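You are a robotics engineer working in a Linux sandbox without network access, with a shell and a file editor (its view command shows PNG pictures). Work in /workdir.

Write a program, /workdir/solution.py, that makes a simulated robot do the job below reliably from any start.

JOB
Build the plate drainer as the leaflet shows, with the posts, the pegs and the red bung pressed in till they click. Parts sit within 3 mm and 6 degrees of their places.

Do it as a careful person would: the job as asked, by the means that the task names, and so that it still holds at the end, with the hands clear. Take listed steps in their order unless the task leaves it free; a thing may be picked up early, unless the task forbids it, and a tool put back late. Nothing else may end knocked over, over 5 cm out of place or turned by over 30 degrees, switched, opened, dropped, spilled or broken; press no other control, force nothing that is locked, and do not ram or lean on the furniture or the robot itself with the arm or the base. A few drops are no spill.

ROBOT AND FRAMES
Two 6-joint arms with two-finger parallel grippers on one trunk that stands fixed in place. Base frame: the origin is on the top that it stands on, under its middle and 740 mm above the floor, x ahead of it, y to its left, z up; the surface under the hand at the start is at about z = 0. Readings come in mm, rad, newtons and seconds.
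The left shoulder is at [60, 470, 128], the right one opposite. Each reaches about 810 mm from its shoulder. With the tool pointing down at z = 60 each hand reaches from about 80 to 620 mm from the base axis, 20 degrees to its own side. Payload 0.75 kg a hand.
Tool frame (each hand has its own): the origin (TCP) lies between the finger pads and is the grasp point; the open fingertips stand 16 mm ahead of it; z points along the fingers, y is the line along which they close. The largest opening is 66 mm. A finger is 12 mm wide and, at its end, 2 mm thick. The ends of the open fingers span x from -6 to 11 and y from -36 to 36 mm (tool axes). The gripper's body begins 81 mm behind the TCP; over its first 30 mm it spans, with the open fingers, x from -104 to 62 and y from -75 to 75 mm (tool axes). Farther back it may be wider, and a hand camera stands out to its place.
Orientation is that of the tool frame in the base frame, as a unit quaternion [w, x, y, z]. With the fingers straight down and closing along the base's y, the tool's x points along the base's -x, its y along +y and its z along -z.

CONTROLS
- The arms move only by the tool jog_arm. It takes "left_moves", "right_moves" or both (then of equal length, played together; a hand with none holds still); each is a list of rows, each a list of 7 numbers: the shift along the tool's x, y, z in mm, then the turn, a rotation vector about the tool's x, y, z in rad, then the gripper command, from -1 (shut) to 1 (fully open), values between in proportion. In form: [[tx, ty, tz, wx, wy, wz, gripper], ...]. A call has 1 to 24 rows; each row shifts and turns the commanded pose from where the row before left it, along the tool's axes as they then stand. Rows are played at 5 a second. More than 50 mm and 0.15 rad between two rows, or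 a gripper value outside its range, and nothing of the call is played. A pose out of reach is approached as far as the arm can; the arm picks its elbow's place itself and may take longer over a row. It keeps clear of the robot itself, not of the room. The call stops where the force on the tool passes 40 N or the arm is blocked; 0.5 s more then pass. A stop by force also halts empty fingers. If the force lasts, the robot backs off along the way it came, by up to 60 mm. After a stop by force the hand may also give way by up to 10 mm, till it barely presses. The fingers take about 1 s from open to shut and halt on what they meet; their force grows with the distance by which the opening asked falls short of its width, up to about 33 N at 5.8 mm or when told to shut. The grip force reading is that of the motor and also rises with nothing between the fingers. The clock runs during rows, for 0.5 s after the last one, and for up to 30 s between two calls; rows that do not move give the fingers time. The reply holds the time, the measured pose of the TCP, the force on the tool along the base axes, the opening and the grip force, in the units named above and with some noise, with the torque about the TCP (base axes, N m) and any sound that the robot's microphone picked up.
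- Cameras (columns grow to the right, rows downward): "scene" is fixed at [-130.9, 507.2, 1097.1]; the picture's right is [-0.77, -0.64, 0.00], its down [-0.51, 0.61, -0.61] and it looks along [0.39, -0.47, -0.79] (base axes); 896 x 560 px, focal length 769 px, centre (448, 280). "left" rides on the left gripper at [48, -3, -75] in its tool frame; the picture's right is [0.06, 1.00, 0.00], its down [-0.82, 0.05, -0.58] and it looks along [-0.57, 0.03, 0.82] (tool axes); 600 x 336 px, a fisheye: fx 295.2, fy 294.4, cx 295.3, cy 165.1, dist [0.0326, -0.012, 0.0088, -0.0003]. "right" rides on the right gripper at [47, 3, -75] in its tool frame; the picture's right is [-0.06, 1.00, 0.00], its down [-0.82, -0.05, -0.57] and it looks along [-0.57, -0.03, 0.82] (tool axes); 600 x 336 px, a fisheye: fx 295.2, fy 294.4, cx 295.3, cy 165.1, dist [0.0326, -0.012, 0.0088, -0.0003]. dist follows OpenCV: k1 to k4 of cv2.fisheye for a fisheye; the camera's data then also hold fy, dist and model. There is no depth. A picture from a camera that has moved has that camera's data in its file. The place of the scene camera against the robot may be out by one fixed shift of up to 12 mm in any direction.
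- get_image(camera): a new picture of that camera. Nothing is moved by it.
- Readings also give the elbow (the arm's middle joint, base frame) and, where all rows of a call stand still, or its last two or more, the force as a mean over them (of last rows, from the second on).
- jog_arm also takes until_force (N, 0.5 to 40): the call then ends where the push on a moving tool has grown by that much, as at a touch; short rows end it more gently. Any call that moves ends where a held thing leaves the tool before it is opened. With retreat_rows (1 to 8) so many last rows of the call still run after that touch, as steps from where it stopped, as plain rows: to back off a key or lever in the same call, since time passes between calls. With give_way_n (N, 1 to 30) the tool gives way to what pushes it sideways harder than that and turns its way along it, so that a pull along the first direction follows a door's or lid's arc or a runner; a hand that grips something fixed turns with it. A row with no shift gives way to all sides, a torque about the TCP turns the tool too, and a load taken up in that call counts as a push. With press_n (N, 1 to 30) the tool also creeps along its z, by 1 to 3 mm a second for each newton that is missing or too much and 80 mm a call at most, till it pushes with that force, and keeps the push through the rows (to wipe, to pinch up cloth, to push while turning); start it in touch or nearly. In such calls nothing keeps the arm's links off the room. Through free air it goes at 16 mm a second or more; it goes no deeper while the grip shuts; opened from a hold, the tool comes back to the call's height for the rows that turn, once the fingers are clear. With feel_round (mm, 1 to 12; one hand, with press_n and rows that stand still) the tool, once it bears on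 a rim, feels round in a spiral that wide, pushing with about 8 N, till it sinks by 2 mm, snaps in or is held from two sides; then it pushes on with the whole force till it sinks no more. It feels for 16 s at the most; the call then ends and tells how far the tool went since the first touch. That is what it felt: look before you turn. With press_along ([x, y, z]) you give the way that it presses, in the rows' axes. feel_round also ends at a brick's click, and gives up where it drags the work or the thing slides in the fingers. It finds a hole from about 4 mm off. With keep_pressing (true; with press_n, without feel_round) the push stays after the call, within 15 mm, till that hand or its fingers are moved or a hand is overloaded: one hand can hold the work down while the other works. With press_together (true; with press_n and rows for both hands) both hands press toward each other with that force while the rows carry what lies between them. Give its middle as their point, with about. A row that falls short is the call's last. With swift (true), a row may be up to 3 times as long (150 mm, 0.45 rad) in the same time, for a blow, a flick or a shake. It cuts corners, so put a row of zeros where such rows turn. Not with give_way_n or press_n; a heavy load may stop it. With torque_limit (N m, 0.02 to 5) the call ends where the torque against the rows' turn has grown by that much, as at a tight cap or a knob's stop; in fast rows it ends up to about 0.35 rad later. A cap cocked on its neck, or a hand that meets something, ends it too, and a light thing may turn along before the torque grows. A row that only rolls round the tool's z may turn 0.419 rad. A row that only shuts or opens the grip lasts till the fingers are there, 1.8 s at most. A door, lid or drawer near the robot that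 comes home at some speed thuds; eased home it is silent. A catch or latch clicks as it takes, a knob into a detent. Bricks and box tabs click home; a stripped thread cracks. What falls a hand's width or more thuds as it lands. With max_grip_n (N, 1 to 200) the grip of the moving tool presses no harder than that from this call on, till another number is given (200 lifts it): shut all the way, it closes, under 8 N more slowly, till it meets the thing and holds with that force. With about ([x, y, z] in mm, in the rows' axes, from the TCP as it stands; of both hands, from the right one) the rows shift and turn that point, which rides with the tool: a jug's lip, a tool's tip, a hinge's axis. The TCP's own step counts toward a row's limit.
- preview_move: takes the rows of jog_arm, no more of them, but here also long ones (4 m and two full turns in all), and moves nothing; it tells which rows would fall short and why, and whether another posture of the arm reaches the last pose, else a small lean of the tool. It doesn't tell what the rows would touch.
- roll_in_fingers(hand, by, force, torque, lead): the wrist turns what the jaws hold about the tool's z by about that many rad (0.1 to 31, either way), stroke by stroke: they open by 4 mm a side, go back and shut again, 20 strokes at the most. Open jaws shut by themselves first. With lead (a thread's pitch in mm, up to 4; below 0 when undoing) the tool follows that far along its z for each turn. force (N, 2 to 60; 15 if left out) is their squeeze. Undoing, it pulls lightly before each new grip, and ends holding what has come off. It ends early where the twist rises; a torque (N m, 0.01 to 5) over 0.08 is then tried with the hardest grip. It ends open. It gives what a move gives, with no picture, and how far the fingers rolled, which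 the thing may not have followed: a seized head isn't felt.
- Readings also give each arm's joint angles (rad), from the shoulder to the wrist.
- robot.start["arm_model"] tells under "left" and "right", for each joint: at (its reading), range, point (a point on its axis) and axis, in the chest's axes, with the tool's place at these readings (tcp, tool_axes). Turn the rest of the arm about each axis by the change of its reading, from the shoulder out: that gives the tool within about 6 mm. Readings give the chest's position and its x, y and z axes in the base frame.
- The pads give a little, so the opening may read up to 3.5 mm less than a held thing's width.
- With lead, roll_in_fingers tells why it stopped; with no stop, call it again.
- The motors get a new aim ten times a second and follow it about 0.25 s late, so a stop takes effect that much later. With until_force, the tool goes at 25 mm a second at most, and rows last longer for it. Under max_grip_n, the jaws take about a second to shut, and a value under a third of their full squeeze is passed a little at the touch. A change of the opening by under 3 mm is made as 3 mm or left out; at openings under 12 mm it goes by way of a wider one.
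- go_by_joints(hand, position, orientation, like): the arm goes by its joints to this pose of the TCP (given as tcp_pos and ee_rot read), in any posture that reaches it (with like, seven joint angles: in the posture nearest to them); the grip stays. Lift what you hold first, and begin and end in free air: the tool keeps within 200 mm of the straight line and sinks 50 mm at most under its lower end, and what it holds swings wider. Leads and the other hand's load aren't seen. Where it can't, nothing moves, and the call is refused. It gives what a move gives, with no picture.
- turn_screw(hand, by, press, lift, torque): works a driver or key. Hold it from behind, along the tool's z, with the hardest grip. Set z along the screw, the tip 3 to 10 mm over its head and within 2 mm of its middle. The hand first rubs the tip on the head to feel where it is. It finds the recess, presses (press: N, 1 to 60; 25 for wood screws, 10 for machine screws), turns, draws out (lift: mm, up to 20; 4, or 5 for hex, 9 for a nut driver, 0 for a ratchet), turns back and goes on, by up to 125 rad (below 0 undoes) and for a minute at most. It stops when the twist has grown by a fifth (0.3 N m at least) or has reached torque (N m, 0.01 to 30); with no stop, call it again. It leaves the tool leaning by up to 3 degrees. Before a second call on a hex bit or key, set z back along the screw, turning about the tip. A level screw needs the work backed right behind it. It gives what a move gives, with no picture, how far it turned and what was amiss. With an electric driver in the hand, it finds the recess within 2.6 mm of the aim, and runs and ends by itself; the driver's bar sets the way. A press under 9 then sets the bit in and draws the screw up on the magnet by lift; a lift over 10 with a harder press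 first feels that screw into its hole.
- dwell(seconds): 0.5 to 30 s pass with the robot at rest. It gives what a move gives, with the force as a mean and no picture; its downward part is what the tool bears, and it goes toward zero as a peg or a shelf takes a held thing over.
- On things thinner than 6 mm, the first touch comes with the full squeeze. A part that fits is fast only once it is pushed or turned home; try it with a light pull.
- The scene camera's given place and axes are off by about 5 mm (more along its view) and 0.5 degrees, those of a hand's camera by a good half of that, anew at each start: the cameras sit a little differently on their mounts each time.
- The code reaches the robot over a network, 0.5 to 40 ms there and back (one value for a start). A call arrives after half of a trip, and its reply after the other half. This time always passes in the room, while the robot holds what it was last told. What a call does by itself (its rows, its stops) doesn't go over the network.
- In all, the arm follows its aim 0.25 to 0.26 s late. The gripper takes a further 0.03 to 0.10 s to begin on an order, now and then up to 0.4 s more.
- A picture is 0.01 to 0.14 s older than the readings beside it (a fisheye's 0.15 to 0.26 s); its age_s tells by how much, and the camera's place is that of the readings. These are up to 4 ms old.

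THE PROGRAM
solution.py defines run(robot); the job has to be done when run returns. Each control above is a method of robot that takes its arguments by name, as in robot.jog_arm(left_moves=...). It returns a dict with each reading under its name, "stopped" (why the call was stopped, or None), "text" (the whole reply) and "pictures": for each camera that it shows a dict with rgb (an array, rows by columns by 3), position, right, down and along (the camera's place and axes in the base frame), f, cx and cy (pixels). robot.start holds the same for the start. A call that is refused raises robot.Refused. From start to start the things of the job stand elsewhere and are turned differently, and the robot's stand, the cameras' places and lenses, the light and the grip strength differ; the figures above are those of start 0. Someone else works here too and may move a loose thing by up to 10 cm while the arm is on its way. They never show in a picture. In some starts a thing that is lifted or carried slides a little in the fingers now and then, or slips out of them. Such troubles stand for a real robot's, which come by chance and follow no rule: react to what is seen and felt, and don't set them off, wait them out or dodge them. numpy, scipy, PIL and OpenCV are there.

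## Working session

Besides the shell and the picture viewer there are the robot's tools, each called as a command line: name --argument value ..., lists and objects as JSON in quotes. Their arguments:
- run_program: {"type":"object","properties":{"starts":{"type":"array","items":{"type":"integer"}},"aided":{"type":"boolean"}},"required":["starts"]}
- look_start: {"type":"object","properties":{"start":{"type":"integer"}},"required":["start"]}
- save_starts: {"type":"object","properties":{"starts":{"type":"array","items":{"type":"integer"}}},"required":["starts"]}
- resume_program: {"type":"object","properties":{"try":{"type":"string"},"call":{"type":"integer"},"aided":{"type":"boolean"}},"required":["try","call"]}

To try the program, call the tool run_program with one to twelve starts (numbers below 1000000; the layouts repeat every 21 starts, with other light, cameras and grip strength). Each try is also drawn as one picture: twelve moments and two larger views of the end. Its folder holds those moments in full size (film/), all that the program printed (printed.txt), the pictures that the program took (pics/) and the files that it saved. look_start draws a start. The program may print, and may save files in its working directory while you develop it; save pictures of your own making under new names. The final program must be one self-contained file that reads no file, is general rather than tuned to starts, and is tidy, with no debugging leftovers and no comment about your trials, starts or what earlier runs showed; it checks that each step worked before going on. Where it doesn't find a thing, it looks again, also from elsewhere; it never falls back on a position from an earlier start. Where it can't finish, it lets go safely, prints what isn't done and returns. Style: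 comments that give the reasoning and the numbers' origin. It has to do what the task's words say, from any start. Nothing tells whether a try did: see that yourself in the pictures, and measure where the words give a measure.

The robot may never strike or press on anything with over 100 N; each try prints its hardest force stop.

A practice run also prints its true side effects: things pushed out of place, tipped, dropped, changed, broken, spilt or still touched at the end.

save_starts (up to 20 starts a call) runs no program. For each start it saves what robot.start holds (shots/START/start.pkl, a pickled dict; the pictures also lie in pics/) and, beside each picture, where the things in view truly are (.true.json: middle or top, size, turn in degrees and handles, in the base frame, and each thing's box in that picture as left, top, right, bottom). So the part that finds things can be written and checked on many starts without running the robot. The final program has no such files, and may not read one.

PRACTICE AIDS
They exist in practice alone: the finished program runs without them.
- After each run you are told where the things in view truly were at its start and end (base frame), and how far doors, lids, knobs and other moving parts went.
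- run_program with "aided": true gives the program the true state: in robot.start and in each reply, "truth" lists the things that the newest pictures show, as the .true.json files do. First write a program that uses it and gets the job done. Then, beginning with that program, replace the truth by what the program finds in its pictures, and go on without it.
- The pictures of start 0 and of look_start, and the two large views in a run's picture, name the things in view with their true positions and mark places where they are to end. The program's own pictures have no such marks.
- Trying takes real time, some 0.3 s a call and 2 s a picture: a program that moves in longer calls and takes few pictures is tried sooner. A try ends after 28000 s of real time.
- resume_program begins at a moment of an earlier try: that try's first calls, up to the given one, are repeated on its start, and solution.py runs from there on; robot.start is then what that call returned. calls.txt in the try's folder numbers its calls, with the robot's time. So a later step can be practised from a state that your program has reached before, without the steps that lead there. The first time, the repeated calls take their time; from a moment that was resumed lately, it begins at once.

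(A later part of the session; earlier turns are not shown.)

```bash
cd /workdir; cat src/55_arm* src/60_chart*
```

```text
# ---------------------------------------------------------------------------------------------
# An arm: its kinematics, the errors of these, and moves that allow for the joints' friction.
# ---------------------------------------------------------------------------------------------

class Trouble(Exception):
    """A step did not work out; the caller may try it another way."""


class Chain:
    """The arm as robot.start describes it: six revolute joints."""

    JOINTS = [0, 1, 3, 4, 5, 6]     # the third entry of the readings is no joint

    def __init__(self, start, side):
        model, chest = start["arm_model"][side], pose(start["chest position"])
        self.home, self.limits = np.array(model["at"])[self.JOINTS], np.array(model["range"])[self.JOINTS]
        self.axes = unit(np.array(model["axis"])[self.JOINTS])
        self.points = moved(chest, np.array(model["point"])[self.JOINTS])
        self.tool = chest @ pose(model["tcp"], Rotation.from_matrix(np.transpose(model["tool_axes"])).as_matrix())

    def forward(self, angles):
        """The tool's pose, and each joint's axis and a point on it."""
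        turned, shifted, axes, points = np.eye(3), np.zeros(3), np.zeros((6, 3)), np.zeros((6, 3))
        for i in range(6):
            axes[i], points[i] = turned @ self.axes[i], turned @ self.points[i] + shifted
            turned = turned @ rotation(self.axes[i] * (angles[i] - self.home[i]))
            shifted = points[i] - turned @ self.points[i]
        return pose(shifted, turned) @ self.tool, axes, points

    def slopes(self, angles):
        """The tool's pose and its Jacobian (base axes)."""
        tool, axes, points = self.forward(angles)
        return tool, np.vstack([np.cross(axes, tool[:3, 3] - points).T, axes.T])


def pose_error(goal, now):
    return np.r_[goal[:3, 3] - now[:3, 3], cv2.Rodrigues(goal[:3, :3] @ now[:3, :3].T)[0].ravel()]


def blend(a, b, share):
    error = pose_error(b, a) * share
    return pose(a[:3, 3] + error[:3], rotation(error[3:]) @ a[:3, :3])


class HandPhoto(Photo):
    def __init__(self, picture, arm):
        super().__init__(picture)
        self.arm, self.angles = arm, arm.angles.copy()

    @property
    def camera(self):
        return self.arm.true_pose(self.angles) @ self.arm.mount


class Arm:
    # What the readings don't know, as standard deviations: where the arm's foot stands, the
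    # joints' zeros, the gripper's seat on the wrist, and the sag of shoulder, elbow and wrist.
    ERRORS = np.r_[[5] * 3, [0.6 * DEG] * 3, np.array([3, 3, 3, 4, 4, 4]) * DEG, [0.7] * 3, [0.4 * DEG] * 3,
                   [0.5 * DEG] * 3]
    # How far a joint's command must lead it before it moves (rad), from small reversing steps.
    SLACK = np.array([1.8, 11.5, 5.5, 1.6, 2.5, 1.8]) * 1e-3
    # With a straighter elbow, friction alone reads as 40 N and stops the move.
    STRAIGHTEST = 0.5
    # Torque (N mm) for each rad that a joint lags, from pressing on the table.
    STIFFNESS = np.array([260, 260, 260, 40, 40, 40]) * 1e3

    def __init__(self, robot, side):
        self.robot, self.side, self.chain = robot, side, Chain(robot.start, side)
        self.errors = np.zeros(len(self.ERRORS))
        self.opening, self.clicked, self.grasp, self.last_photo, self.wood = OPEN, False, None, None, None
        self.read(robot.start)
        self.command, self.way = self.angles.copy(), np.zeros(6)
        self.given_mount = self.mount = inverse(self.chain.tool) @ camera_pose(robot.start["pictures"][side])

    def refined(self, angles, measured, rounding):
        """Joint angles that square rounded ones with the tool's measured pose."""
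        tool, slopes = self.chain.slopes(angles)
        weighed = slopes.T / np.array([0.12] * 3 + [1e-3] * 3) ** 2
        return angles + np.linalg.solve(weighed @ slopes + np.eye(6) / rounding ** 2, weighed @ pose_error(measured, tool))

    def read(self, reply):
        w, x, y, z = reply[self.side + "_ee_rot"]
        measured = pose(reply[self.side + "_tcp_pos"], Rotation.from_quat([x, y, z, w]).as_matrix())
        self.angles = self.refined(np.array(reply[self.side + "_joint angles"])[Chain.JOINTS], measured, 6e-4)
        self.gap = reply[self.side + "_finger_gap"]
        self.push = reply.get(self.side + "_mean force", reply[self.side + "_contact_force"])[2]

    def true_frames(self, angles, errors):
        """As Chain.forward, with the errors allowed for."""
        tool, axes, points = self.chain.forward(angles)
        # Sag grows with how far the hand stands out from a joint, here in units of 400 mm.
        out = tool[:3, 3] - 100 * tool[:3, 2] - points
        levers = (out[:, 0] * axes[:, 1] - out[:, 1] * axes[:, 0]) / 400
        bent = angles + errors[6:12]
        bent[[1, 2, 4]] += errors[18:] * levers[[1, 2, 4]]
        tool, axes, points = self.chain.forward(bent)
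        foot = shift(*self.chain.points[0]) @ nudge(errors[:6]) @ shift(*-self.chain.points[0])
        return foot @ tool @ nudge(errors[12:18]), axes @ foot[:3, :3].T, moved(foot, points)

    def true_pose(self, angles):
        return self.true_frames(angles, self.errors)[0]

    def error_slopes(self, angles):
        """How each error nudges the tool, in the tool's frame."""
        back, steps = inverse(self.true_pose(angles)), self.errors + 1e-4 * np.eye(len(self.errors))
        return np.transpose([six_of(back @ self.true_frames(angles, errors)[0]) for errors in steps]) / 1e-4

    @property
    def place(self):
        return self.true_pose(self.angles)

    def balls(self, angles, in_hand):
        """Balls that fill the arm's links, followed by those given in the tool's frame."""
        tool, axes, points = self.true_frames(angles, self.errors)
        shoulder, elbow, wrist = points[[1, 2, 4]]
        # The upper arm is an L, 300 mm up and 60 mm ahead, with the elbow's motor in its corner.
        corner = shoulder + rotation(-axes[1] * np.arctan(60 / 300)) @ (elbow - shoulder) * 0.98
        links = np.vstack([np.linspace([*shoulder, 30], [*corner, 50], 7)[3:], np.linspace([*elbow, 46], [*wrist, 32], 8)])
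        return np.vstack([links, moved_balls(tool, in_hand)])

    def posture(self, goal):
        """Joint angles for a tool pose, elbow up and wrist unflipped, by the nominal geometry."""
        shoulder, elbow, wrist = self.chain.points[[1, 2, 4]]
        upper, fore = np.linalg.norm(elbow - shoulder), np.linalg.norm(wrist - elbow)
        out = goal[:3, 3] - goal[:3, 2] * np.linalg.norm(self.chain.tool[:3, 3] - wrist) - shoulder
        far = np.linalg.norm(out)
        if not 150 < far < upper + fore - 2:
            return None

        def arm_angles(v):
            d = np.linalg.norm(v)
            rise = np.arcsin(v[2] / d) + np.arccos((upper ** 2 + d ** 2 - fore ** 2) / (2 * upper * d))
            bend = np.arccos((d ** 2 - upper ** 2 - fore ** 2) / (2 * upper * fore))
            return np.array([np.arctan2(v[1], v[0]) * self.chain.axes[0, 2], -rise, bend])

        angles = self.chain.home.copy()
        angles[:3] += arm_angles(out) - arm_angles(wrist - shoulder)
        angles[3:5] = 0, self.chain.home[4]
        _, axes, points = self.chain.forward(angles)
        forearm = unit(points[4] - points[2])
        under = np.cross(axes[4], forearm)
        level = self.chain.home[4] - np.arccos(unit(wrist - elbow) @ self.chain.tool[:3, 2])
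        angles[3] = np.arctan2(np.cross(under, goal[:3, 2]) @ axes[3], under @ goal[:3, 2])
        angles[4] = level + np.arccos(np.clip(forearm @ goal[:3, 2], -1, 1))
        tool, axes, _ = self.chain.forward(angles)
        angles[5] = wrap(angles[5] + np.arctan2(np.cross(tool[:3, 0], goal[:3, 0]) @ axes[5], tool[:3, 0] @ goal[:3, 0]))
        return angles

    def solve(self, goal, seed=None):
        """Joint readings at which the tool truly stands at a pose, or None if it is out of reach."""
        angles = self.posture(goal) if seed is None else seed.copy()
        if angles is None:
            return None
        for _ in range(12):
            error = pose_error(goal, self.true_pose(angles))
            if abs(error[:3]).max() < 0.03 and abs(error[3:]).max() < 2e-4:
                return angles
            step = np.linalg.lstsq(self.chain.slopes(angles + self.errors[6:12])[1], error, rcond=None)[0]
            angles += step / max(1, abs(step).max() / 0.4)
        return None

    def ease(self, angles):
        """How far (rad) a posture is from the joints' ends, a straight elbow and a straight wrist."""
        if angles is None:
            return -1.0
        ends = np.minimum(angles - self.chain.limits[:, 0], self.chain.limits[:, 1] - angles).min()
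        return min(ends - 0.1, angles[2] - self.STRAIGHTEST, angles[4] - 0.25)

    def play(self, commands, **options):
        """Send joint commands as rows of jog_arm, one row each."""
        grip = float(np.clip(2 * self.opening / OPEN - 1, -1, 1))
        for first in range(0, len(commands), 24):
            rows, here = [], self.chain.forward(self.command)[0]
            for command in commands[first:first + 24]:
                there = self.chain.forward(command)[0]
                rows.append([*six_of(inverse(here) @ there).tolist(), grip])
                here, self.command = there, command.copy()
            reply = self.robot.jog_arm(**{self.side + "_moves": rows}, **options)
            self.read(reply)
            self.clicked |= "snap" in reply["text"]
            if reply["stopped"]:
                self.command, self.way = self.angles.copy(), np.zeros(6)
                raise Trouble(f"the {self.side} arm {reply['stopped']}")

    def rows_between(self, first, last, speed):
        """Even steps of the joints that jog_arm accepts: 50 mm and 0.15 rad a row, five a second."""
        count = 1
        while True:
            steps = np.linspace(first, last, count + 1)
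            poses = [self.chain.forward(step)[0] for step in steps]
            moves = np.array([pose_error(b, a) for a, b in zip(poses, poses[1:])])
            excess = max(np.linalg.norm(moves[:, :3], axis=1).max() / min(48, speed / 5 + 15),
                         np.linalg.norm(moves[:, 3:], axis=1).max() / 0.145, abs(steps[1] - first).max() / 0.2)
            if excess <= 1:
                return list(steps[1:])
            count = max(count + 1, int(count * excess))

    def lag(self, angles, way):
        """How far the commands lead the joints, which came to a posture going up (1) or down (-1)."""
        tool, _, points = self.chain.forward(angles)
        # The shoulder's friction and sag grow with how far out it holds the hand.
        lever = np.hypot(*(tool[:2, 3] - 100 * tool[:2, 2] - points[1, :2])) / 400
        lag = way * self.SLACK
        lag[1] = (lag[1] - 0.018) * lever + 0.012
        return lag

    def follow(self, path, speed=200.0):
        """Run through joint postures. Each command leads by the slack in the way its joint goes."""
        before, commands = self.angles.copy(), []
        here, command, way = self.angles.copy(), self.command.copy(), np.zeros(6)
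        for posture in path:
            going = abs(posture - here) > 6e-4
            way[going], here[going] = np.sign(posture - here)[going], posture[going]
            goal = np.where(going, posture + self.lag(posture, way), command)
            rows = self.rows_between(command, goal, speed)
            # The motors lag by a good row, so a long run rests for one lest it cut the next corner.
            commands += rows + [goal] * (len(rows) > 1)
            command = goal
        self.play(commands + [command] * (len(rows) == 1))
        # Rows are only steps, so the true command is unknown: infer it from where the joints rest.
        slid = (way != 0) & (abs(self.angles - before) > 1.5e-3)
        self.way[slid] = way[slid]
        in_band = np.clip(self.command, *(self.angles + self.lag(self.angles, np.full(6, w)) for w in (-1, 1)))
        inferred = np.where(slid, self.angles + self.lag(self.angles, self.way), in_band)
        # Stick and slip scatter the joints by about 4 mrad, and that much is not to be learnt from.
        self.command = inferred + np.clip(0.4 * (self.command - inferred), -0.003, 0.003)

    def line(self, goals, speed=200.0, start=None):
        """The postures along straight lines through tool poses, a row's time apart."""
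        angles = self.angles if start is None else start
        here, path = self.true_pose(angles), []
        for goal in goals:
            error = pose_error(goal, here)
            count = int(np.ceil(max(np.linalg.norm(error[:3]) / (speed / 5), np.linalg.norm(error[3:]) / 0.12, 0.1)))
            for i in range(count):
                angles = self.solve(blend(here, goal, (i + 1) / count), angles)
                if self.ease(angles) < -0.09:
                    raise Trouble(f"a way is out of the {self.side} arm's reach")
                path.append(angles)
            here = goal
        return path

    def go(self, *goals, speed=200.0):
        self.follow(self.line(goals, speed), speed)

    def creep(self, goal, points):
        """A small step to a pose that puts the given points of the tool's frame first, tilt last."""
        place, slopes = self.place, self.chain.slopes(self.angles + self.errors[6:12])[1]
        weights, levers = np.array([3.0, 3.0, 1.2]), moved(place, points) - place[:3, 3]
        rows = [weights[:, None] * (slopes[:3] + np.cross(slopes[3:].T, lever).T) for lever in levers]
        rows = np.vstack(rows + [80 * slopes[3:]])
        wanted = np.r_[(weights * (moved(goal, points) - moved(place, points))).ravel(), 80 * pose_error(goal, place)[3:]]
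        damping = np.full(6, 20.0)
        step = np.linalg.solve(rows.T @ rows + np.diag(damping ** 2), rows.T @ wanted)
        # The shoulder jumps by some 8 mrad when it turns back, so it is not asked for less.
        if step[1] * self.way[1] < 0 and abs(step[1]) < 0.008:
            damping[1] = 1e5
            step = np.linalg.solve(rows.T @ rows + np.diag(damping ** 2), rows.T @ wanted)
        self.follow([self.angles + step], 50)

    def bear_down(self, reference, more):
        """Push down harder by so many newtons, with the tool kept over a reference pose.

        Merely aiming deeper would swing the tool forward, since the wrist follows its command
        while shoulder and elbow lag. So each joint is led by the torque that it has to add.
        """
        slopes, astray = self.chain.slopes(self.angles)[1], pose_error(reference, self.place) * (1, 1, 0, 1, 1, 1)
        command = self.command + 0.5 * np.linalg.solve(slopes, astray) - more * slopes[2] / self.STIFFNESS
        self.play(self.rows_between(self.command, command, 40) + [command] * 2)

    def open_to(self, opening, **options):
        self.opening = opening
        self.play([self.command] * 2, **options)

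    def photograph(self):
        picture = self.robot.get_image(camera=self.side)["pictures"][self.side]
        # A resting arm creeps toward its command, so the picture's own pose is the newest reading.
        self.angles = self.refined(self.angles, camera_pose(picture) @ inverse(self.given_mount), 3e-3)
        photo = HandPhoto(picture, self)
        for body in FINGER_BODIES:
            for side in (1, -1):
                photo.cover(moved(inverse(self.mount), (body + self.gap / 2 * Y) * (1, side, 1)), 3)
        if self.wood is None:
            # An arm's first picture is mostly table, and nearly all the rest is bluer than that.
            tints = photo.tints[photo.clear > 0]
            blueness = np.percentile(tints[:, 0], 25)
            self.wood = blueness, np.median(tints[abs(tints[:, 0] - blueness) < 0.05, 1])
        self.last_photo = photo
        return photo

    def imagine(self, angles):
        """A stand-in for the picture that another posture would give: same lens, same fingers."""
        photo = copy.copy(self.last_photo)
        photo.angles = angles
        return photo

    def find_fingers(self):
        """The camera sits some millimetres off its given place: measure that on the fingertips."""
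        photo = Photo(self.robot.start["pictures"][self.side])
        fit = photo.search(finger_outline(self.gap), inverse(self.mount), spread(2.5, 0.4), tries=1500)
        if fit.support > 0.6:
            self.mount = inverse(fit.place)


def camera_pose(picture):
    axes = np.transpose([picture["right"], picture["down"], picture["along"]])
    return pose(picture["position"], Rotation.from_matrix(axes).as_matrix())


# ---------------------------------------------------------------------------------------------
# The chart: one Kalman filter for the errors of both arms and the places of all things.
# ---------------------------------------------------------------------------------------------

def flat(mm, degrees):
    """The covariance of a pose that stays on the table."""
    return spread((mm, mm, 0), (0, 0, degrees))


class Thing:
    """Its seat is its pose in the frame of what holds it: a hand, another thing or the table."""

    def __init__(self, kind, seat, holder=None):
        self.kind, self.seat, self.holder, self.lost = kind, seat, holder, False

    @property
    def place(self):
        return self.seat if self.holder is None else self.holder.place @ self.seat

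    @property
    def root(self):
        return self.holder.root if isinstance(self.holder, Thing) else self


class Chart:
    # What the model of an arm leaves unexplained in one picture, taken at the wrist.
    ARM_NOISE = carry(shift(z=-100)) @ spread(0.3, 0.08) @ carry(shift(z=-100)).T

    def __init__(self, arms):
        self.slots, self.covariance = {}, np.zeros((0, 0))
        for arm in arms:
            self.enter(arm, np.diag(arm.ERRORS ** 2))

    def enter(self, key, covariance):
        """Start, or start again, the estimate for an arm or a thing."""
        if key not in self.slots:
            self.slots[key] = np.arange(len(covariance)) + len(self.covariance)
            self.covariance = np.pad(self.covariance, (0, len(covariance)))
        self.covariance[self.slots[key], :] = self.covariance[:, self.slots[key]] = 0
        self.loosen(key, covariance)

    def loosen(self, key, covariance):
        self.covariance[np.ix_(self.slots[key], self.slots[key])] += covariance

    def expect(self, photo, thing):
        """A thing's pose in the camera's frame, its slopes by the state, and the arms' own noise."""
        view = inverse(photo.camera) @ thing.place
        slopes, noise = np.zeros((6, len(self.covariance))), np.zeros((6, 6))
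        link, within = thing, np.eye(4)
        while isinstance(link, Thing):
            slopes[:, self.slots[link]] = carry(inverse(within))
            link, within = link.holder, link.seat @ within
        # A hand's camera sees what that hand holds whatever the arm's errors are.
        if link is not photo.arm:
            hands = [(photo.arm, photo.angles, -carry(inverse(photo.arm.mount @ view)))]
            hands += [(link, link.angles, carry(inverse(within)))] if link else []
            for arm, angles, lever in hands:
                slopes[:, self.slots[arm]] = lever @ arm.error_slopes(angles)
                noise += lever @ self.ARM_NOISE @ lever.T
        return view, slopes, noise + spread(0.02, 0.01)

    def guess(self, photo, thing):
        """Where a thing should show in a picture, and the covariance of that."""
        view, slopes, noise = self.expect(photo, thing)
        return view, slopes @ self.covariance @ slopes.T + noise

    def apply(self, step):
        for key, slot in self.slots.items():
            if isinstance(key, Thing):
                key.seat = key.seat @ nudge(step[slot])
            else:
                key.errors = key.errors + step[slot]

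    def absorb(self, photo, thing, fit):
        """Update the chart by a fit. Returns False, changing nothing, if the two can't be squared."""
        # However many edge points there are, the shapes themselves are good to about 0.1 mm only.
        error = np.linalg.inv(fit.information + np.linalg.inv(spread(300, 200))) + spread(0.1, 0.03)
        before = {key: dict(vars(key)) for key in self.slots}
        step = np.zeros(len(self.covariance))
        for _ in range(3):
            view, slopes, noise = self.expect(photo, thing)
            news = six_of(inverse(view) @ fit.place) + slopes @ step
            trust = np.linalg.inv(slopes @ self.covariance @ slopes.T + noise + error)
            gain = self.covariance @ slopes.T @ trust
            change = gain @ news - step
            self.apply(change)
            step += change
            if abs(slopes @ change)[:3].max() < 1.5:
                break
        if news @ trust @ news > 60:
            for key, values in before.items():
                vars(key).update(values)
            return False
        self.covariance = self.covariance - gain @ slopes @ self.covariance
        self.covariance = (self.covariance + self.covariance.T) / 2
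        return True
```

```bash
cd /workdir; cat src/70_space* src/75_bench* src/77_survey*
```

```text
# ---------------------------------------------------------------------------------------------
# Planning: postures and ways that keep an arm clear of everything known.
# ---------------------------------------------------------------------------------------------

FAR, NEAR = 16.0, 2.5       # clearances: for quick moves (the tool sags by up to 10 mm), for slow ones
STANDOFF = 60.0             # the hand comes straight at a part, and leaves it, over this distance


def strain(angles):
    """How unhandy a posture is: a stretched arm and a straight or twisted wrist place badly."""
    return (2 * max(0.9 - angles[2], 0) + 2 * max(0.8 - angles[4], 0) + 0.4 * abs(angles[3])
            + max(abs(angles[5]) - 2.3, 0) + 2 * max(angles[2] - 2.4, 0))


def effort(a, b):
    return float(np.linalg.norm((a - b) * (1, 1, 1, 0.4, 0.5, 0.3)))


def load(opening, part=None, seat=None):
    """Balls, in the tool's frame, for the hand and what it holds."""
    balls = hand_balls(round(opening))
    return balls if part is None else np.vstack([balls, moved_balls(part.seat if seat is None else seat, part.kind.shape.balls)])


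class Space:
    """A snapshot of what one arm has to keep clear of."""

    def __init__(self, arm, things, other_arm):
        self.arm, self.other_arm = arm, other_arm
        self.solids = [(thing.kind, inverse(thing.place)) for thing in things]
        bounds = np.array([thing.kind.shape.bounds for thing in things])
        self.middles = np.array([moved(thing.place, b.mean(0)) for thing, b in zip(things, bounds)])
        self.halves = np.array([abs(thing.place[:3, :3]) @ (b[1] - b[0]) / 2 for thing, b in zip(things, bounds)])

    @staticmethod
    def between(a, b):
        return (np.linalg.norm(a[:, None, :3] - b[:, :3], axis=2) - a[:, 3:] - b[:, 3]).min()

    def gap(self, balls, least):
        """The distance from some balls to the nearest thing, or `least` if that is less."""
        outside = np.maximum(abs(balls[:, None, :3] - self.middles) - self.halves, 0)
        rough = (np.linalg.norm(outside, axis=2) - balls[:, 3:]).min(0)
        for (kind, back), distance in zip(self.solids, rough):
            if distance < least + kind.berth:
                least = kind.shape.gap(moved_balls(back, balls), least + kind.berth) - kind.berth
        return least

    def clearance(self, angles, in_hand, enough=60.0):
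        balls = self.arm.balls(angles, in_hand)
        links, hand = balls[:-len(in_hand)], balls[-len(in_hand):]
        # Links are drawn generously, so the hand may come right up to those of its own arm.
        own = self.between(links[:-3], hand) + 20
        # Fingertips may graze the table when they take something off it.
        table = (balls[:, 2] - balls[:, 3]).min() + NEAR + 1
        return self.gap(balls, min(enough, own, table, self.between(balls, self.other_arm) - 6))

    def stretch(self, first, last, in_hand, seed=None):
        """The postures at both ends of a straight move, and its clearance; None if it won't do."""
        count, path, least = int(np.linalg.norm(last[:3, 3] - first[:3, 3]) / 15) + 2, [seed], FAR
        for share in np.linspace(0, 1, count):
            path.append(self.arm.solve(blend(first, last, share), path[-1]))
            if self.arm.ease(path[-1]) < 0:
                return None
            least = min(least, self.clearance(path[-1], in_hand, least))
            if least < NEAR:
                return None
        return path[1], path[-1], least

    def passable(self, a, b, in_hand, want):
        """Whether the joints may run straight from a to b; tight ends must widen out on the way."""
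        def room(angles):
            # Small things on the table aren't charted, so the hand stays over them between its ends.
            hand = moved_balls(self.arm.true_pose(angles), in_hand)
            return min(self.clearance(angles, in_hand), (hand[:, 2] - hand[:, 3]).min() - 25)

        ends = [room(angles) - 1.5 for angles in (a, b)]
        probes = np.array([self.arm.balls(angles, in_hand)[:, :3] for angles in np.linspace(a, b, 5)])
        length = 4 * np.linalg.norm(np.diff(probes, axis=0), axis=2).max() + 1e-6
        gone = 0.0
        while gone < length:
            need = min(want - 1.5, ends[0] + 0.1 * gone, ends[1] + 0.1 * (length - gone))
            spare = room(a + (b - a) * gone / length) - need
            if spare < 0:
                return False
            gone += max(spare, 8)
        return True

    def route(self, goal, in_hand, want):
        """The cheapest way to a posture over a few higher or drawn-in ones, or None."""
        start, arm = self.arm.angles, self.arm
        if self.passable(start, goal, in_hand, want):
            return [goal]
        anchors = [start, goal, (start + goal) / 2]
        vias = [arm.solve(shift(z=rise) @ arm.true_pose(q), q) for q in anchors for rise in (50, 110, 170)]
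        vias += [q - np.array([0, lean, 0, 0, 0, 0]) for q in anchors for lean in (0.15, 0.35)]
        random = np.random.default_rng(0)
        for _ in range(3):
            nodes = [start, goal] + [q for q in vias if arm.ease(q) > 0 and self.clearance(q, in_hand, want) >= want]
            queue, reached = [(0.0, 0.0, [0])], set()
            while queue:
                _, cost, path = heapq.heappop(queue)
                leg = [nodes[i] for i in path[-2:]]
                if path[-1] in reached or (len(leg) == 2 and not self.passable(*leg, in_hand, want)):
                    continue
                if path[-1] == 1:
                    return [nodes[i] for i in path[1:]]
                reached.add(path[-1])
                for i in set(range(len(nodes))) - reached:
                    further = cost + effort(nodes[path[-1]], nodes[i]) + 0.05
                    heapq.heappush(queue, (further + effort(nodes[i], goal), further, path + [i]))
            vias += [start + (goal - start) * random.uniform(-0.2, 1.2, 6) + random.normal((0, -0.2, 0, 0, 0, 0), 0.25)
                     for _ in range(20)]
        return None

    def visits(self, frame, kind, grasp, seat, rise, count=5):
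        """Ways to have a hand at a part that stands at `frame`: (cost, turn), the best first.

        The open hand must be able to come and go along its fingers, and the shut one to carry the
        part, which has the pose `seat` in the hand, straight up or down over `rise`.
        """
        postures = [(self.arm.posture(frame @ turn @ inverse(seat)), turn) for turn in kind.turns]
        postures = sorted((p for p in postures if self.arm.ease(p[0]) > -0.25), key=lambda p: strain(p[0]))
        found, shut = [], load(grasp.width)
        for rough, turn in postures:
            tool = frame @ turn @ inverse(seat)
            coming = self.stretch(tool, tool @ shift(z=-STANDOFF), load(grasp.opening), rough)
            lifting = coming and self.stretch(tool, shift(z=rise) @ tool, shut, coming[0])
            if lifting:
                found.append((strain(coming[0]) + 4 / min(coming[2], lifting[2]), turn))
                if len(found) == count:
                    break
        return sorted(found, key=lambda visit: visit[0])


# ---------------------------------------------------------------------------------------------
# The bench: both arms, the things found so far, and looking at them.
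# ---------------------------------------------------------------------------------------------

class Bench:
    # The line of sight, in the camera's frame, through the middle of the band above the fingers.
    SIGHT = unit((0, -0.3, 1))

    def __init__(self, robot):
        self.left, self.right = self.arms = Arm(robot, "left"), Arm(robot, "right")
        self.chart, self.things = Chart(self.arms), [Thing(TRUNK, np.eye(4))]

    def add(self, kind, seat, doubt, holder=None):
        thing = Thing(kind, seat, holder)
        self.things.append(thing)
        self.chart.enter(thing, doubt)
        return thing

    @property
    def known(self):
        return [thing for thing in self.things if not thing.root.lost]

    def all(self, kind):
        return [thing for thing in self.things if thing.kind is kind]

    def contents(self, holder):
        return [thing for thing in self.things if thing.holder is holder]

    def other(self, arm):
        return self.right if arm is self.left else self.left

    def load(self, arm):
        return load(max(arm.gap, arm.opening), *self.contents(arm))

    def space(self, arm, *skip, other_angles=None, other_gap=None):
        other = self.other(arm)
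        # A holder that is lost can't be far, so its last place is still kept clear of.
        things = [thing for thing in self.things if thing not in skip and thing.holder is not arm
                  and (not thing.root.lost or self.contents(thing.root))]
        angles = other.angles if other_angles is None else other_angles
        return Space(arm, things, other.balls(angles, load(other_gap or other.gap)))

    def travel(self, arm, goal):
        """Go to a posture, round whatever is in the way."""
        for want, speed in ((FAR, 200), (FAR / 2, 60)) if arm.ease(goal) > -0.09 else ():
            route = self.space(arm).route(goal, self.load(arm), want)
            if route:
                return arm.follow(route, speed)
        raise Trouble(f"the {arm.side} arm finds no free way")

    def parking(self, arm):
        """A posture high on an arm's own side, out of the other's way."""
        side = 1 if arm is self.left else -1
        return arm.solve(pose((290, side * 370, 270), pointing(-side * 25)))

    def park(self, arm):
        if effort(arm.angles, self.parking(arm)) > 0.1:
            self.travel(arm, self.parking(arm))

    def viewpoints(self, arm, target, distance, pitches=(-10, 10, 28, 45), rolls=(0,), berth=0.0):
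        """Postures from which a point is in plain view, the nearest first."""
        space, in_hand, options = self.space(arm), self.load(arm), []
        for yaw, pitch, roll in product(range(-180, 180, 20), pitches, rolls):
            axes = pointing(yaw, pitch, roll)
            tool = pose(target - axes @ moved(arm.mount, self.SIGHT * distance), axes)
            rough = arm.posture(tool)
            if arm.ease(rough) > 0:
                options.append((effort(arm.angles, rough) + strain(rough) + abs(pitch - 10) / 100, tool, rough))
        for _, tool, rough in sorted(options, key=lambda option: option[0]):
            angles = arm.solve(tool, rough)
            if arm.ease(angles) > 0 and space.clearance(angles, in_hand, FAR + 4) > FAR + 3:
                if space.between(arm.balls(angles, in_hand), space.other_arm) > berth:
                    yield angles

    def whole(self, thing):
        """A thing's shape and the things that this stands for: packed parts count with their holder."""
        shape, members = thing.kind.shape, self.contents(thing) if thing.kind in PACKED else []
        for member in members:
            shape = shape.plus(member.kind.shape, member.seat)
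        return shape, [thing] + members

    def in_front(self, photo, members):
        """Everything else that may hide edges in a picture, the other arm included."""
        back, other, body = inverse(photo.camera), self.other(photo.arm), Shape()
        balls = other.balls(other.angles, load(other.gap))
        body.bars = np.c_[balls[:, :3] - balls[:, 3:] * Z, balls[:, :3] + balls[:, 3:] * Z, balls[:, 3] + 1]
        return [(body, back)] + [(thing.kind.shape, back @ thing.place) for thing in self.known if thing not in members]

    def measure(self, photo, thing):
        shape, members = self.whole(thing)
        return photo.search(shape, *self.chart.guess(photo, thing), self.in_front(photo, members))

    def see(self, photo, thing, least=0.5):
        """Correct the chart by a thing's edges in a picture. Returns whether it showed as expected."""
        fit = self.measure(photo, thing)
        return fit.count >= 20 and fit.support >= least and self.chart.absorb(photo, thing, fit)


# ---------------------------------------------------------------------------------------------
# The survey: finding the things, the walls and the arms' errors.
# ---------------------------------------------------------------------------------------------

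class Surveyor(Bench):
    # High over the table and between the shoulders, where nothing that stands on it can be met:
    # the tool's position, then its yaw and pitch. Together they show all that the arms can reach.
    OVERVIEWS = {"right": [((200, -240, 290), (10, -22)), ((270, -240, 310), (5, -3)), ((330, -250, 340), (0, 13)),
                           ((290, -330, 320), (-75, 5)), ((250, -130, 300), (70, 0))],
                 "left": [((200, 160, 270), (-10, -20)), ((260, 150, 290), (-5, -2)), ((320, 150, 320), (0, 14)),
                          ((290, 260, 310), (60, 8)), ((260, 100, 300), (-75, 5))]}
    NOWHERE = shift(x=-1000)        # where things are charted till they are found

    def overview(self, swing=0.0):
        photos = []
        for arm in self.right, self.left:
            self.park(self.other(arm))
            for position, (yaw, pitch) in self.OVERVIEWS[arm.side]:
                with suppress(Trouble):
                    self.travel(arm, arm.solve(pose(position, pointing(yaw + swing, pitch))))
                    photos.append(arm.photograph())
        return photos

    def close_up(self, arm, point, distance, unlike=(), rolls=(0,)):
        """A picture of a point from a posture unlike some earlier pictures', or None."""
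        self.park(self.other(arm))
        fresh = (angles for angles in self.viewpoints(arm, point, distance, rolls=rolls)
                 if all(photo.arm is not arm or np.linalg.norm((angles - photo.angles) * (1, 1, 1, 1, 1, 0.5)) > 0.75
                        for photo in unlike))
        for angles in islice(fresh, 3):
            with suppress(Trouble):
                self.travel(arm, angles)
                return arm.photograph()
        return None

    def arm_by(self, point):
        """The arm whose shoulder is nearer."""
        return self.left if point[1] > 0 else self.right

    def sightings(self, thing, photos):
        """Where the paints of a thing, or of what it holds, suggest that it stands: (photo, pose)."""
        shape, members = self.whole(thing)
        bodies, (low, high) = {}, shape.bounds + [[-12], [12]]
        for member in members:
            if member.kind.paint:
                points = moved(inverse(thing.place) @ member.place, member.kind.painted)
                bodies[member.kind.paint] = np.vstack([bodies.get(member.kind.paint, points[:0]), points])
        corners = np.array([(low[0], low[1], 0), (high[0], low[1], 0), (high[0], high[1], 0), (low[0], high[1], 0)])
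        halo = np.vstack([Shape.between(a, b, sum(high[:2] - low[:2]) / 14)[0] for a, b in zip(corners, np.roll(corners, 1, 0))])
        swing = 0.25 if thing.kind is LEAFLET else np.pi       # a leaflet faces its reader
        found = [(score, photo, place) for photo in photos
                 for score, place in photo.scan(inverse(photo.camera), bodies, halo, photo.arm.wood, swing)]
        found = sorted((f for f in found if f[0] > 0.1 and self.vacant(thing, f[2])), key=lambda f: -f[0])
        return [f[1:] for f in found[:6]]

    def vacant(self, thing, place):
        """Whether a thing could stand at a place, going by the others known."""
        middle = np.array([[*moved(place, thing.kind.shape.bounds.mean(0))[:2], 3, 0]])
        return all(other.kind.shape.gap(moved_balls(inverse(other.place), middle), 9) > 8
                   for other in self.known if other.root is not thing)

    def find(self, thing, photos):
        """Look for a thing anywhere on the table in some pictures, and chart it."""
        def put(place, mm, degrees):
            thing.seat = on_table(*place[:2, 3], heading(place))
            self.chart.enter(thing, flat(mm, degrees))

        candidates, last = [], thing.seat
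        for photo, place in self.sightings(thing, photos):
            # Paint alone doesn't tell which way round these stand.
            for turn in {BASE: (0, 180), BLOCK: (0, 180), CADDY: (0, 30, 60, 90, 120, 150)}.get(thing.kind, (0,)):
                put(place @ spin(Z, turn * DEG), 8, 10 if thing.kind is CADDY else 5)
                fit = self.measure(photo, thing)
                if fit.support > 0.5 and fit.count >= 20:
                    candidates.append((fit, photo))
        for fit, photo in sorted(candidates, key=lambda candidate: -candidate[0].merit):
            put(photo.camera @ fit.place, 100, 30)
            if self.chart.absorb(photo, thing, fit):
                for other in photos:
                    if other is not photo:
                        self.see(other, thing)
                thing.lost = False
                return True
        thing.seat = last
        return False

    def find_room(self, photos):
        """The table ends where its wood gives way to the paler walls along a whole line."""
        xs, ys = np.arange(180, 1000, 3.0), np.arange(400, -900, -3.0)
        grid, blueness = np.dstack(np.meshgrid(xs, ys, 0, indexing="ij")), np.full((len(xs), len(ys)), np.nan)
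        for photo in photos:
            seen = moved(inverse(photo.camera), grid)
            pixels = photo.project(seen).astype(np.float32)
            tint = cv2.remap(photo.tints[..., 0], pixels, None, cv2.INTER_LINEAR) - photo.arm.wood[0]
            # A spot that looks like wood from anywhere is wood; from elsewhere it may be hidden.
            blueness = np.fmin(blueness, np.where(photo.shows(pixels) & (np.linalg.norm(seen, axis=2) < 750), tint, np.nan))

        def edge(lines, places):
            level = np.array([np.nanpercentile(line, 12) if np.isfinite(line).sum() > 40 else np.nan
                              for line in np.clip(lines, -0.03, 0.2)])
            steps = [level[i + 2:i + 12].min() - level[i - 8:i - 1].max() for i in range(8, len(level) - 12)]
            return places[8 + np.nanargmax(steps)]

        beyond_arm = ys < self.right.chain.points[0, 1]
        right = edge(blueness.T[beyond_arm], ys[beyond_arm])
        room = self.add(ROOM, on_table(edge(blueness[:, ys > right], xs), right, 0), flat(5, 1.5))
        for photo in photos:
            self.see(photo, room, 0.3)

    def expect(self, kind):
        """Chart a thing that has yet to be found, with what comes packed in it."""
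        thing = self.add(kind, self.NOWHERE, flat(100, 30))
        thing.lost = True
        for part, seat in PACKED.get(kind, ()):
            self.add(part, seat, spread(0.2, 0.3), thing)
        return thing

    def hunt(self, thing):
        """Look for a thing that is lost: round its last place, if it had one, then everywhere."""
        thing.lost, photos, last = True, [], thing.place[:3, 3]
        spots = [np.array([x, y, 0.0]) for x in (140, 340, 540) for y in range(300, -600, -200)]
        if last[0] > 0:
            spots = [last] * 3 + sorted(spots, key=lambda spot: np.linalg.norm(spot - last))
        for spot in spots:
            photo = self.close_up(self.arm_by(spot), spot, 330, [p for p in photos if spot is last])
            photos += [photo] * (photo is not None)
            if photo and self.find(thing, [photo]) and self.confirm(thing, [photo]):
                return
            thing.lost = True
        raise Trouble(f"the {thing.kind.name} can't be found")

    def confirm(self, thing, unlike=()):
        """Check from close by that a thing is where the chart has it, and what it seemed."""
        photos, middle = list(unlike), moved(thing.place, self.whole(thing)[0].bounds.mean(0))
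        for distance in (240, 300):
            photo = self.close_up(self.arm_by(middle), middle, distance, photos)
            if photo and self.see(photo, thing, 0.55):
                return True
            photos += [photo] * (photo is not None)
        return False

    def calibrate(self, base):
        """Pictures of the base from varied postures pin down the errors of each arm."""
        for arm, further in (self.left, 40), (self.right, 0):
            photos = []
            for x, distance in (0, 290), (-40, 260), (40, 300), (0, 240):
                point = moved(base.place, (x if arm is self.right else -60, 0, 16))
                photo = self.close_up(arm, point, distance + further, photos, rolls=(-22, 0, 22))
                if photo and self.see(photo, base):
                    photos.append(photo)

    def survey(self):
        for arm in self.arms:
            arm.find_fingers()
        base = self.expect(BASE)
        for swing in (0, 20, -20):
            photos = self.overview(swing)
            if self.find(base, photos):
                break
        else:
            raise Trouble("the base can't be found")
        self.find_room(photos)
        for kind in (LEAFLET, LEAFLET, STAND, BLOCK, CADDY, BUNG, LONG_RAIL, LONG_RAIL, SHORT_RAIL, SHORT_RAIL):
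            self.find(self.expect(kind), photos)
        self.calibrate(base)
        for thing in self.things:
            if thing.holder is None and thing.kind not in (TRUNK, ROOM, LEAFLET, BASE) and (thing.lost or not self.confirm(thing)):
                with suppress(Trouble):
                    self.hunt(thing)
        return base
```

```bash
cd /workdir; cat src/80_handling*
```

```text
# ---------------------------------------------------------------------------------------------
# Handling: taking a part, fitting it and pressing it home.
# ---------------------------------------------------------------------------------------------

class Seat:
    """Where a part belongs: a pose on a holder, `depth` mm below the mouth that it enters."""

    def __init__(self, kind, holder, where, depth):
        self.kind, self.holder, self.where, self.depth = kind, holder, where, depth

    @property
    def place(self):
        return self.holder.place @ self.where

    def misfit(self, part):
        """How far the part's tips are from their places, sideways and upward, and its tilt."""
        off = inverse(self.place) @ part.place
        tips = min((moved(off @ turn, self.kind.tips) - self.kind.tips for turn in self.kind.turns),
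                   key=lambda miss: abs(miss).max())
        return np.hypot(tips[:, 0], tips[:, 1]).max(), tips[:, 2].max(), tilt(off)


class Handler(Surveyor):
    CLEAR = 20.0                # parts are carried this far above what they stand in
    PADS = [(PAD_X, 0, 10)]     # the point of the hand that a grasp has to get right

    def jostle(self, thing, mm):
        """Allow for a thing that stands on a level face having been pushed a little."""
        lever = carry(pose(axes=thing.place[:3, :3].T))
        self.chart.loosen(thing, lever @ flat(mm, mm / 3) @ lever.T)

    @staticmethod
    def slip(part, mm):
        """The covariance of a held part's sliding between the pads, and turning about its grasp."""
        lever = carry(inverse(part.seat) @ shift(PAD_X, 0, 8))
        about_x = 1.5 * mm if part.kind is HOOP else 0.4 * mm
        return lever @ spread(np.array([1, 0.3, 1]) * mm, np.array([about_x, 1.5 * mm, 0.4 * mm])) @ lever.T

    def track(self, thing, photos):
        """Measure a thing, and what it stands in, in new pictures. Returns whether the thing showed."""
        root = thing.root
        for mm in (1.5, 10):
            if root.holder:
                self.chart.loosen(root, self.slip(root, mm / 2))
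            else:
                self.jostle(root, mm)
            if any([self.see(photo, root, 0.45) for photo in photos]):
                root.lost = False
                return root is thing or any([self.see(photo, thing, 0.45) for photo in photos])
        root.lost = root.holder is None
        raise Trouble(f"the {root.kind.name} is not where it was seen")

    def holds(self, arm, part, place, rise, grasps):
        """Those of the grasps that work on the part if it stands at a place: {grasp: (cost, turn)}."""
        space, found = self.space(arm, part, other_angles=self.parking(self.other(arm))), {}
        for grasp in grasps:
            for cost, turn in space.visits(place, part.kind, grasp, inverse(grasp.tool), rise)[:1]:
                found[grasp] = grasp.cost + cost, turn
        return found

    def rise(self, part):
        """How far a part has to be lifted to be clear of what it stands in."""
        if not isinstance(part.holder, Thing):
            return self.CLEAR + 10
        return self.CLEAR + {HOOP: 28, DIVIDER: 20 if part.holder.kind is STAND else 82}.get(part.kind, 20)

    def reach_for(self, arm, part, grasp, turn):
        """Bring the open hand to a grasp on a part, which is measured anew from close by."""
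        def goal(back):
            return part.place @ turn @ grasp.tool @ shift(z=-back)

        arm.open_to(grasp.opening)
        for _ in range(3):
            self.travel(arm, arm.solve(goal(STANDOFF)))
            self.track(part, [arm.photograph()])
            if np.linalg.norm(pose_error(goal(STANDOFF), arm.place)[:3]) < 8:
                break
        arm.go(goal(18), speed=100)
        for back in (9, 3.5, 0.5, 0, 0):
            arm.creep(goal(back), self.PADS)
            if np.linalg.norm(moved(arm.place, self.PADS) - moved(goal(0), self.PADS)) < 1.2:
                break
        return six_of(inverse(goal(0)) @ arm.place)

    @staticmethod
    def grips(arm):
        """Whether the fingers are shut on the part. The pads give, so the gap reads up to 3.5 mm less."""
        return max(arm.grasp.width - 4.5, 0.7) < arm.gap < arm.grasp.width + 2.5

    def pick(self, arm, part, grasp, turn):
        """Take a part from where it stands, or from the other hand."""
        other, source, rise = self.other(arm), part.root, self.rise(part)
        handed = part.holder is other
        if not handed:
            self.park(other)
        miss, arm.grasp = self.reach_for(arm, part, grasp, turn), grasp
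        arm.open_to(0)
        if not self.grips(arm):
            self.withdraw(arm)
            raise Trouble(f"the {part.kind.name} did not come between the fingers")
        # The pads centre and square the part, but leave it as it was in their own plane.
        part.holder, part.seat = arm, inverse(grasp.tool @ nudge(miss * (1, 0, 1, 0, 1, 0)))
        self.chart.enter(part, spread(0.3, 0.3) + self.slip(part, 1.5))
        if handed:
            self.withdraw(other)
            self.park(other)
        else:
            arm.go(shift(z=rise) @ arm.place, speed=60)
        if source is not part:
            self.jostle(source, 2)

    @staticmethod
    def withdraw(arm):
        arm.open_to(arm.grasp.opening)
        arm.go(arm.place @ shift(z=-STANDOFF), speed=80)

    def watch(self, part, unlike=()):
        """Put the free hand where its camera best tells the places of the held part's tips."""
        arm, watcher = part.holder, self.other(part.holder)

        def promise(hand, angles):
            photo = hand.imagine(angles)
            return photo.promise(part.kind.shape, inverse(photo.camera) @ part.place, self.in_front(photo, [part]))

        # A hand sees what it holds foreshortened and in its own shadow, so that counts for little.
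        known = np.linalg.inv(spread(0.3, 0.3) + self.slip(part, 3)) + 0.02 * promise(arm, arm.angles)
        levers = np.vstack([(part.place[:3, :3] @ carry(shift(*-tip))[:3]) * [[1], [1], [0.4]] for tip in part.kind.tips])

        def blur(angles):
            stale = sum(effort(angles, old) < 0.4 for old in unlike)
            return np.trace(levers @ np.linalg.inv(known + 0.3 * promise(watcher, angles)) @ levers.T) * 10 ** stale

        middle = moved(part.place, np.minimum(part.kind.shape.bounds.mean(0), 25))
        options = [angles for distance in (190, 250, 330, 440)
                   for angles in islice(self.viewpoints(watcher, middle, distance, (25, 40, 52, 64), berth=45), 0, 32, 2)]
        for angles in sorted(options, key=blur)[:3]:
            with suppress(Trouble):
                self.travel(watcher, angles)
                break
        return watcher.angles

    def sight(self, part, seat):
        """Measure the held part and its seat with both cameras. Returns whether the watcher saw it."""
        aside, own = self.other(part.holder).photograph(), part.holder.photograph()
        if seat.holder.holder:
            self.jostle(seat.holder, 0.5)
        self.track(seat.holder, [aside, own])
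        for mm in (1.0, 5):
            self.chart.loosen(part, self.slip(part, mm))
            if self.see(aside, part, 0.5):
                self.see(own, part, 0.4)
                return True
        return False

    def lower(self, part, goal, depth, stop):
        """Lead the part's tips through a mouth at `depth` and on to `stop`. Returns how far they got.

        All steps go downward, so that the joints' friction, and with it the force read in free
        air, stays the same from one to the next.
        """
        arm, tips = part.holder, moved(part.seat, part.kind.tips)

        def miss():
            off = moved(arm.place, tips) - moved(goal(0), tips)
            return np.hypot(off[:, 0], off[:, 1]).max(), off[:, 2].mean()

        for above in (9, 6.5, 4.5, 3.2, 2.2, 1.5):
            arm.creep(goal(depth + above), tips)
            if above < 5 and miss()[0] < 0.6:
                break
        free, height = max(arm.push, 1), depth + 3
        while height > stop and arm.push < free + 6:
            height = max(height - (3 if height > depth - 5 else 6), stop)
            arm.creep(goal(height), tips)
        return miss()[1]

    @staticmethod
    def press(arm, most, travel):
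        """Push down till a click, till so many newtons, or till the tool has sunk by `travel`."""
        reference = arm.place
        for _ in range(12):
            if arm.clicked or arm.push > most - 1 or reference[2, 3] - arm.place[2, 3] > travel:
                break
            arm.bear_down(reference, min(6, most + 1 - arm.push))
        # Take the load off before the fingers open, or the hand would drop as they do.
        for _ in range(3):
            if arm.push > 6:
                arm.bear_down(reference, 2 - arm.push)

    def fit(self, part, seat):
        """Put the held part into its seat and let go of it. Returns whether it clicked."""
        arm, kind, depth = part.holder, part.kind, seat.depth
        self.park(self.other(arm))
        visits = self.space(arm).visits(seat.place, kind, arm.grasp, part.seat, depth + self.CLEAR)
        if not visits:
            raise Trouble(f"the {kind.name} can't be fitted as it is held")
        turn, aim = visits[0][1], (0, 0)

        def goal(height):
            return shift(*aim, height) @ seat.place @ turn @ inverse(part.seat)

        self.travel(arm, arm.solve(goal(depth + self.CLEAR)))
        viewpoints, arm.clicked = [], False
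        # After a few misses the pictures may be off by the same amount each time: aim round them.
        for attempt, aim in enumerate([(0, 0), (0, 0), (0, 0), (1.5, 0), (-1.5, 0), (0, 1.5), (0, -1.5)]):
            if attempt in (0, 2):
                viewpoints.append(self.watch(part, viewpoints))
            while not self.sight(part, seat) and len(viewpoints) < 3:
                viewpoints.append(self.watch(part, viewpoints))
            arm.go(goal(depth + 14), speed=60)
            seen = self.sight(part, seat)
            try:
                height = self.lower(part, goal, depth, min(6, depth - 3) if kind.presses else -1.5)
                if height < max(depth - 4, 8):
                    self.press(arm, *((33, 13) if kind.presses else (12, height - 0.7)))
                    # A part can also swing aside in the fingers, which the readings wouldn't tell.
                    if arm.clicked or not seen or self.shows_in(part, seat, depth - 3 if kind.presses else 4):
                        break
            except Trouble:
                self.check_grip(part)
            arm.go(shift(z=goal(depth + self.CLEAR)[2, 3] - arm.place[2, 3]) @ arm.place, speed=60)
        else:
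            raise Trouble(f"the {kind.name} does not go in")
        part.holder, part.seat = seat.holder, seat.where @ turn
        self.chart.enter(part, spread(0.2, 0.3) if arm.clicked else spread((0.7, 0.7, 3), 1.2))
        self.withdraw(arm)
        return arm.clicked

    def shows_in(self, part, seat, height):
        """Whether pictures show the held part in line with its seat, and at most so high above it."""
        return self.sight(part, seat) and (np.array(seat.misfit(part)[:2]) < (3, height)).all()

    def check_grip(self, part):
        """After a stop: if the part has left the fingers, chart it as lost and give up the step."""
        arm = part.holder
        arm.open_to(0)
        if not self.grips(arm):
            part.holder, part.seat, part.lost = None, on_table(*part.place[:2, 3], 0), True
            raise Trouble(f"the {part.kind.name} slipped out of the fingers")

    def set_down(self, part, place):
        """Stand the held part on the table and let go of it."""
        arm = part.holder

        def goal(height):
            return shift(z=height) @ place @ inverse(part.seat)

        self.travel(arm, arm.solve(goal(self.CLEAR + 10)))
        self.see(arm.photograph(), part, 0.45)
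        arm.go(goal(14), speed=60)
        self.lower(part, goal, 0, -2)
        part.holder, part.seat = None, on_table(*part.place[:2, 3], heading(part.place))
        self.chart.enter(part, flat(2, 3))
        self.withdraw(arm)

    def press_home(self, part):
        """Bear on a part that stands in its socket with the fingers' ends. Returns whether it clicked."""
        options = [(cost, arm, grasp, turn) for arm in self.arms
                   for grasp, (cost, turn) in self.holds(arm, part, part.place, 0, part.kind.presses).items()]
        if not options:
            raise Trouble(f"the {part.kind.name} can't be reached to be pressed")
        _, arm, arm.grasp, turn = min(options, key=lambda option: option[0])
        self.park(self.other(arm))
        self.reach_for(arm, part, arm.grasp, turn)
        arm.open_to(0)
        arm.clicked = False
        with suppress(Trouble):
            self.press(arm, 36, 16)
        self.withdraw(arm)
        return arm.clicked

    def inspect(self, part, seat):
        """Measure a part that has been let go of against its seat."""
        if not self.track(part, [arm.photograph() for arm in self.arms]):
            self.chart.loosen(part, spread(2, 4))
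            if not self.confirm(part):
                part.holder, part.seat, part.lost = None, on_table(*part.place[:2, 3], 0), True
                raise Trouble(f"the {part.kind.name} is not in its seat")
        return seat.misfit(part)
```

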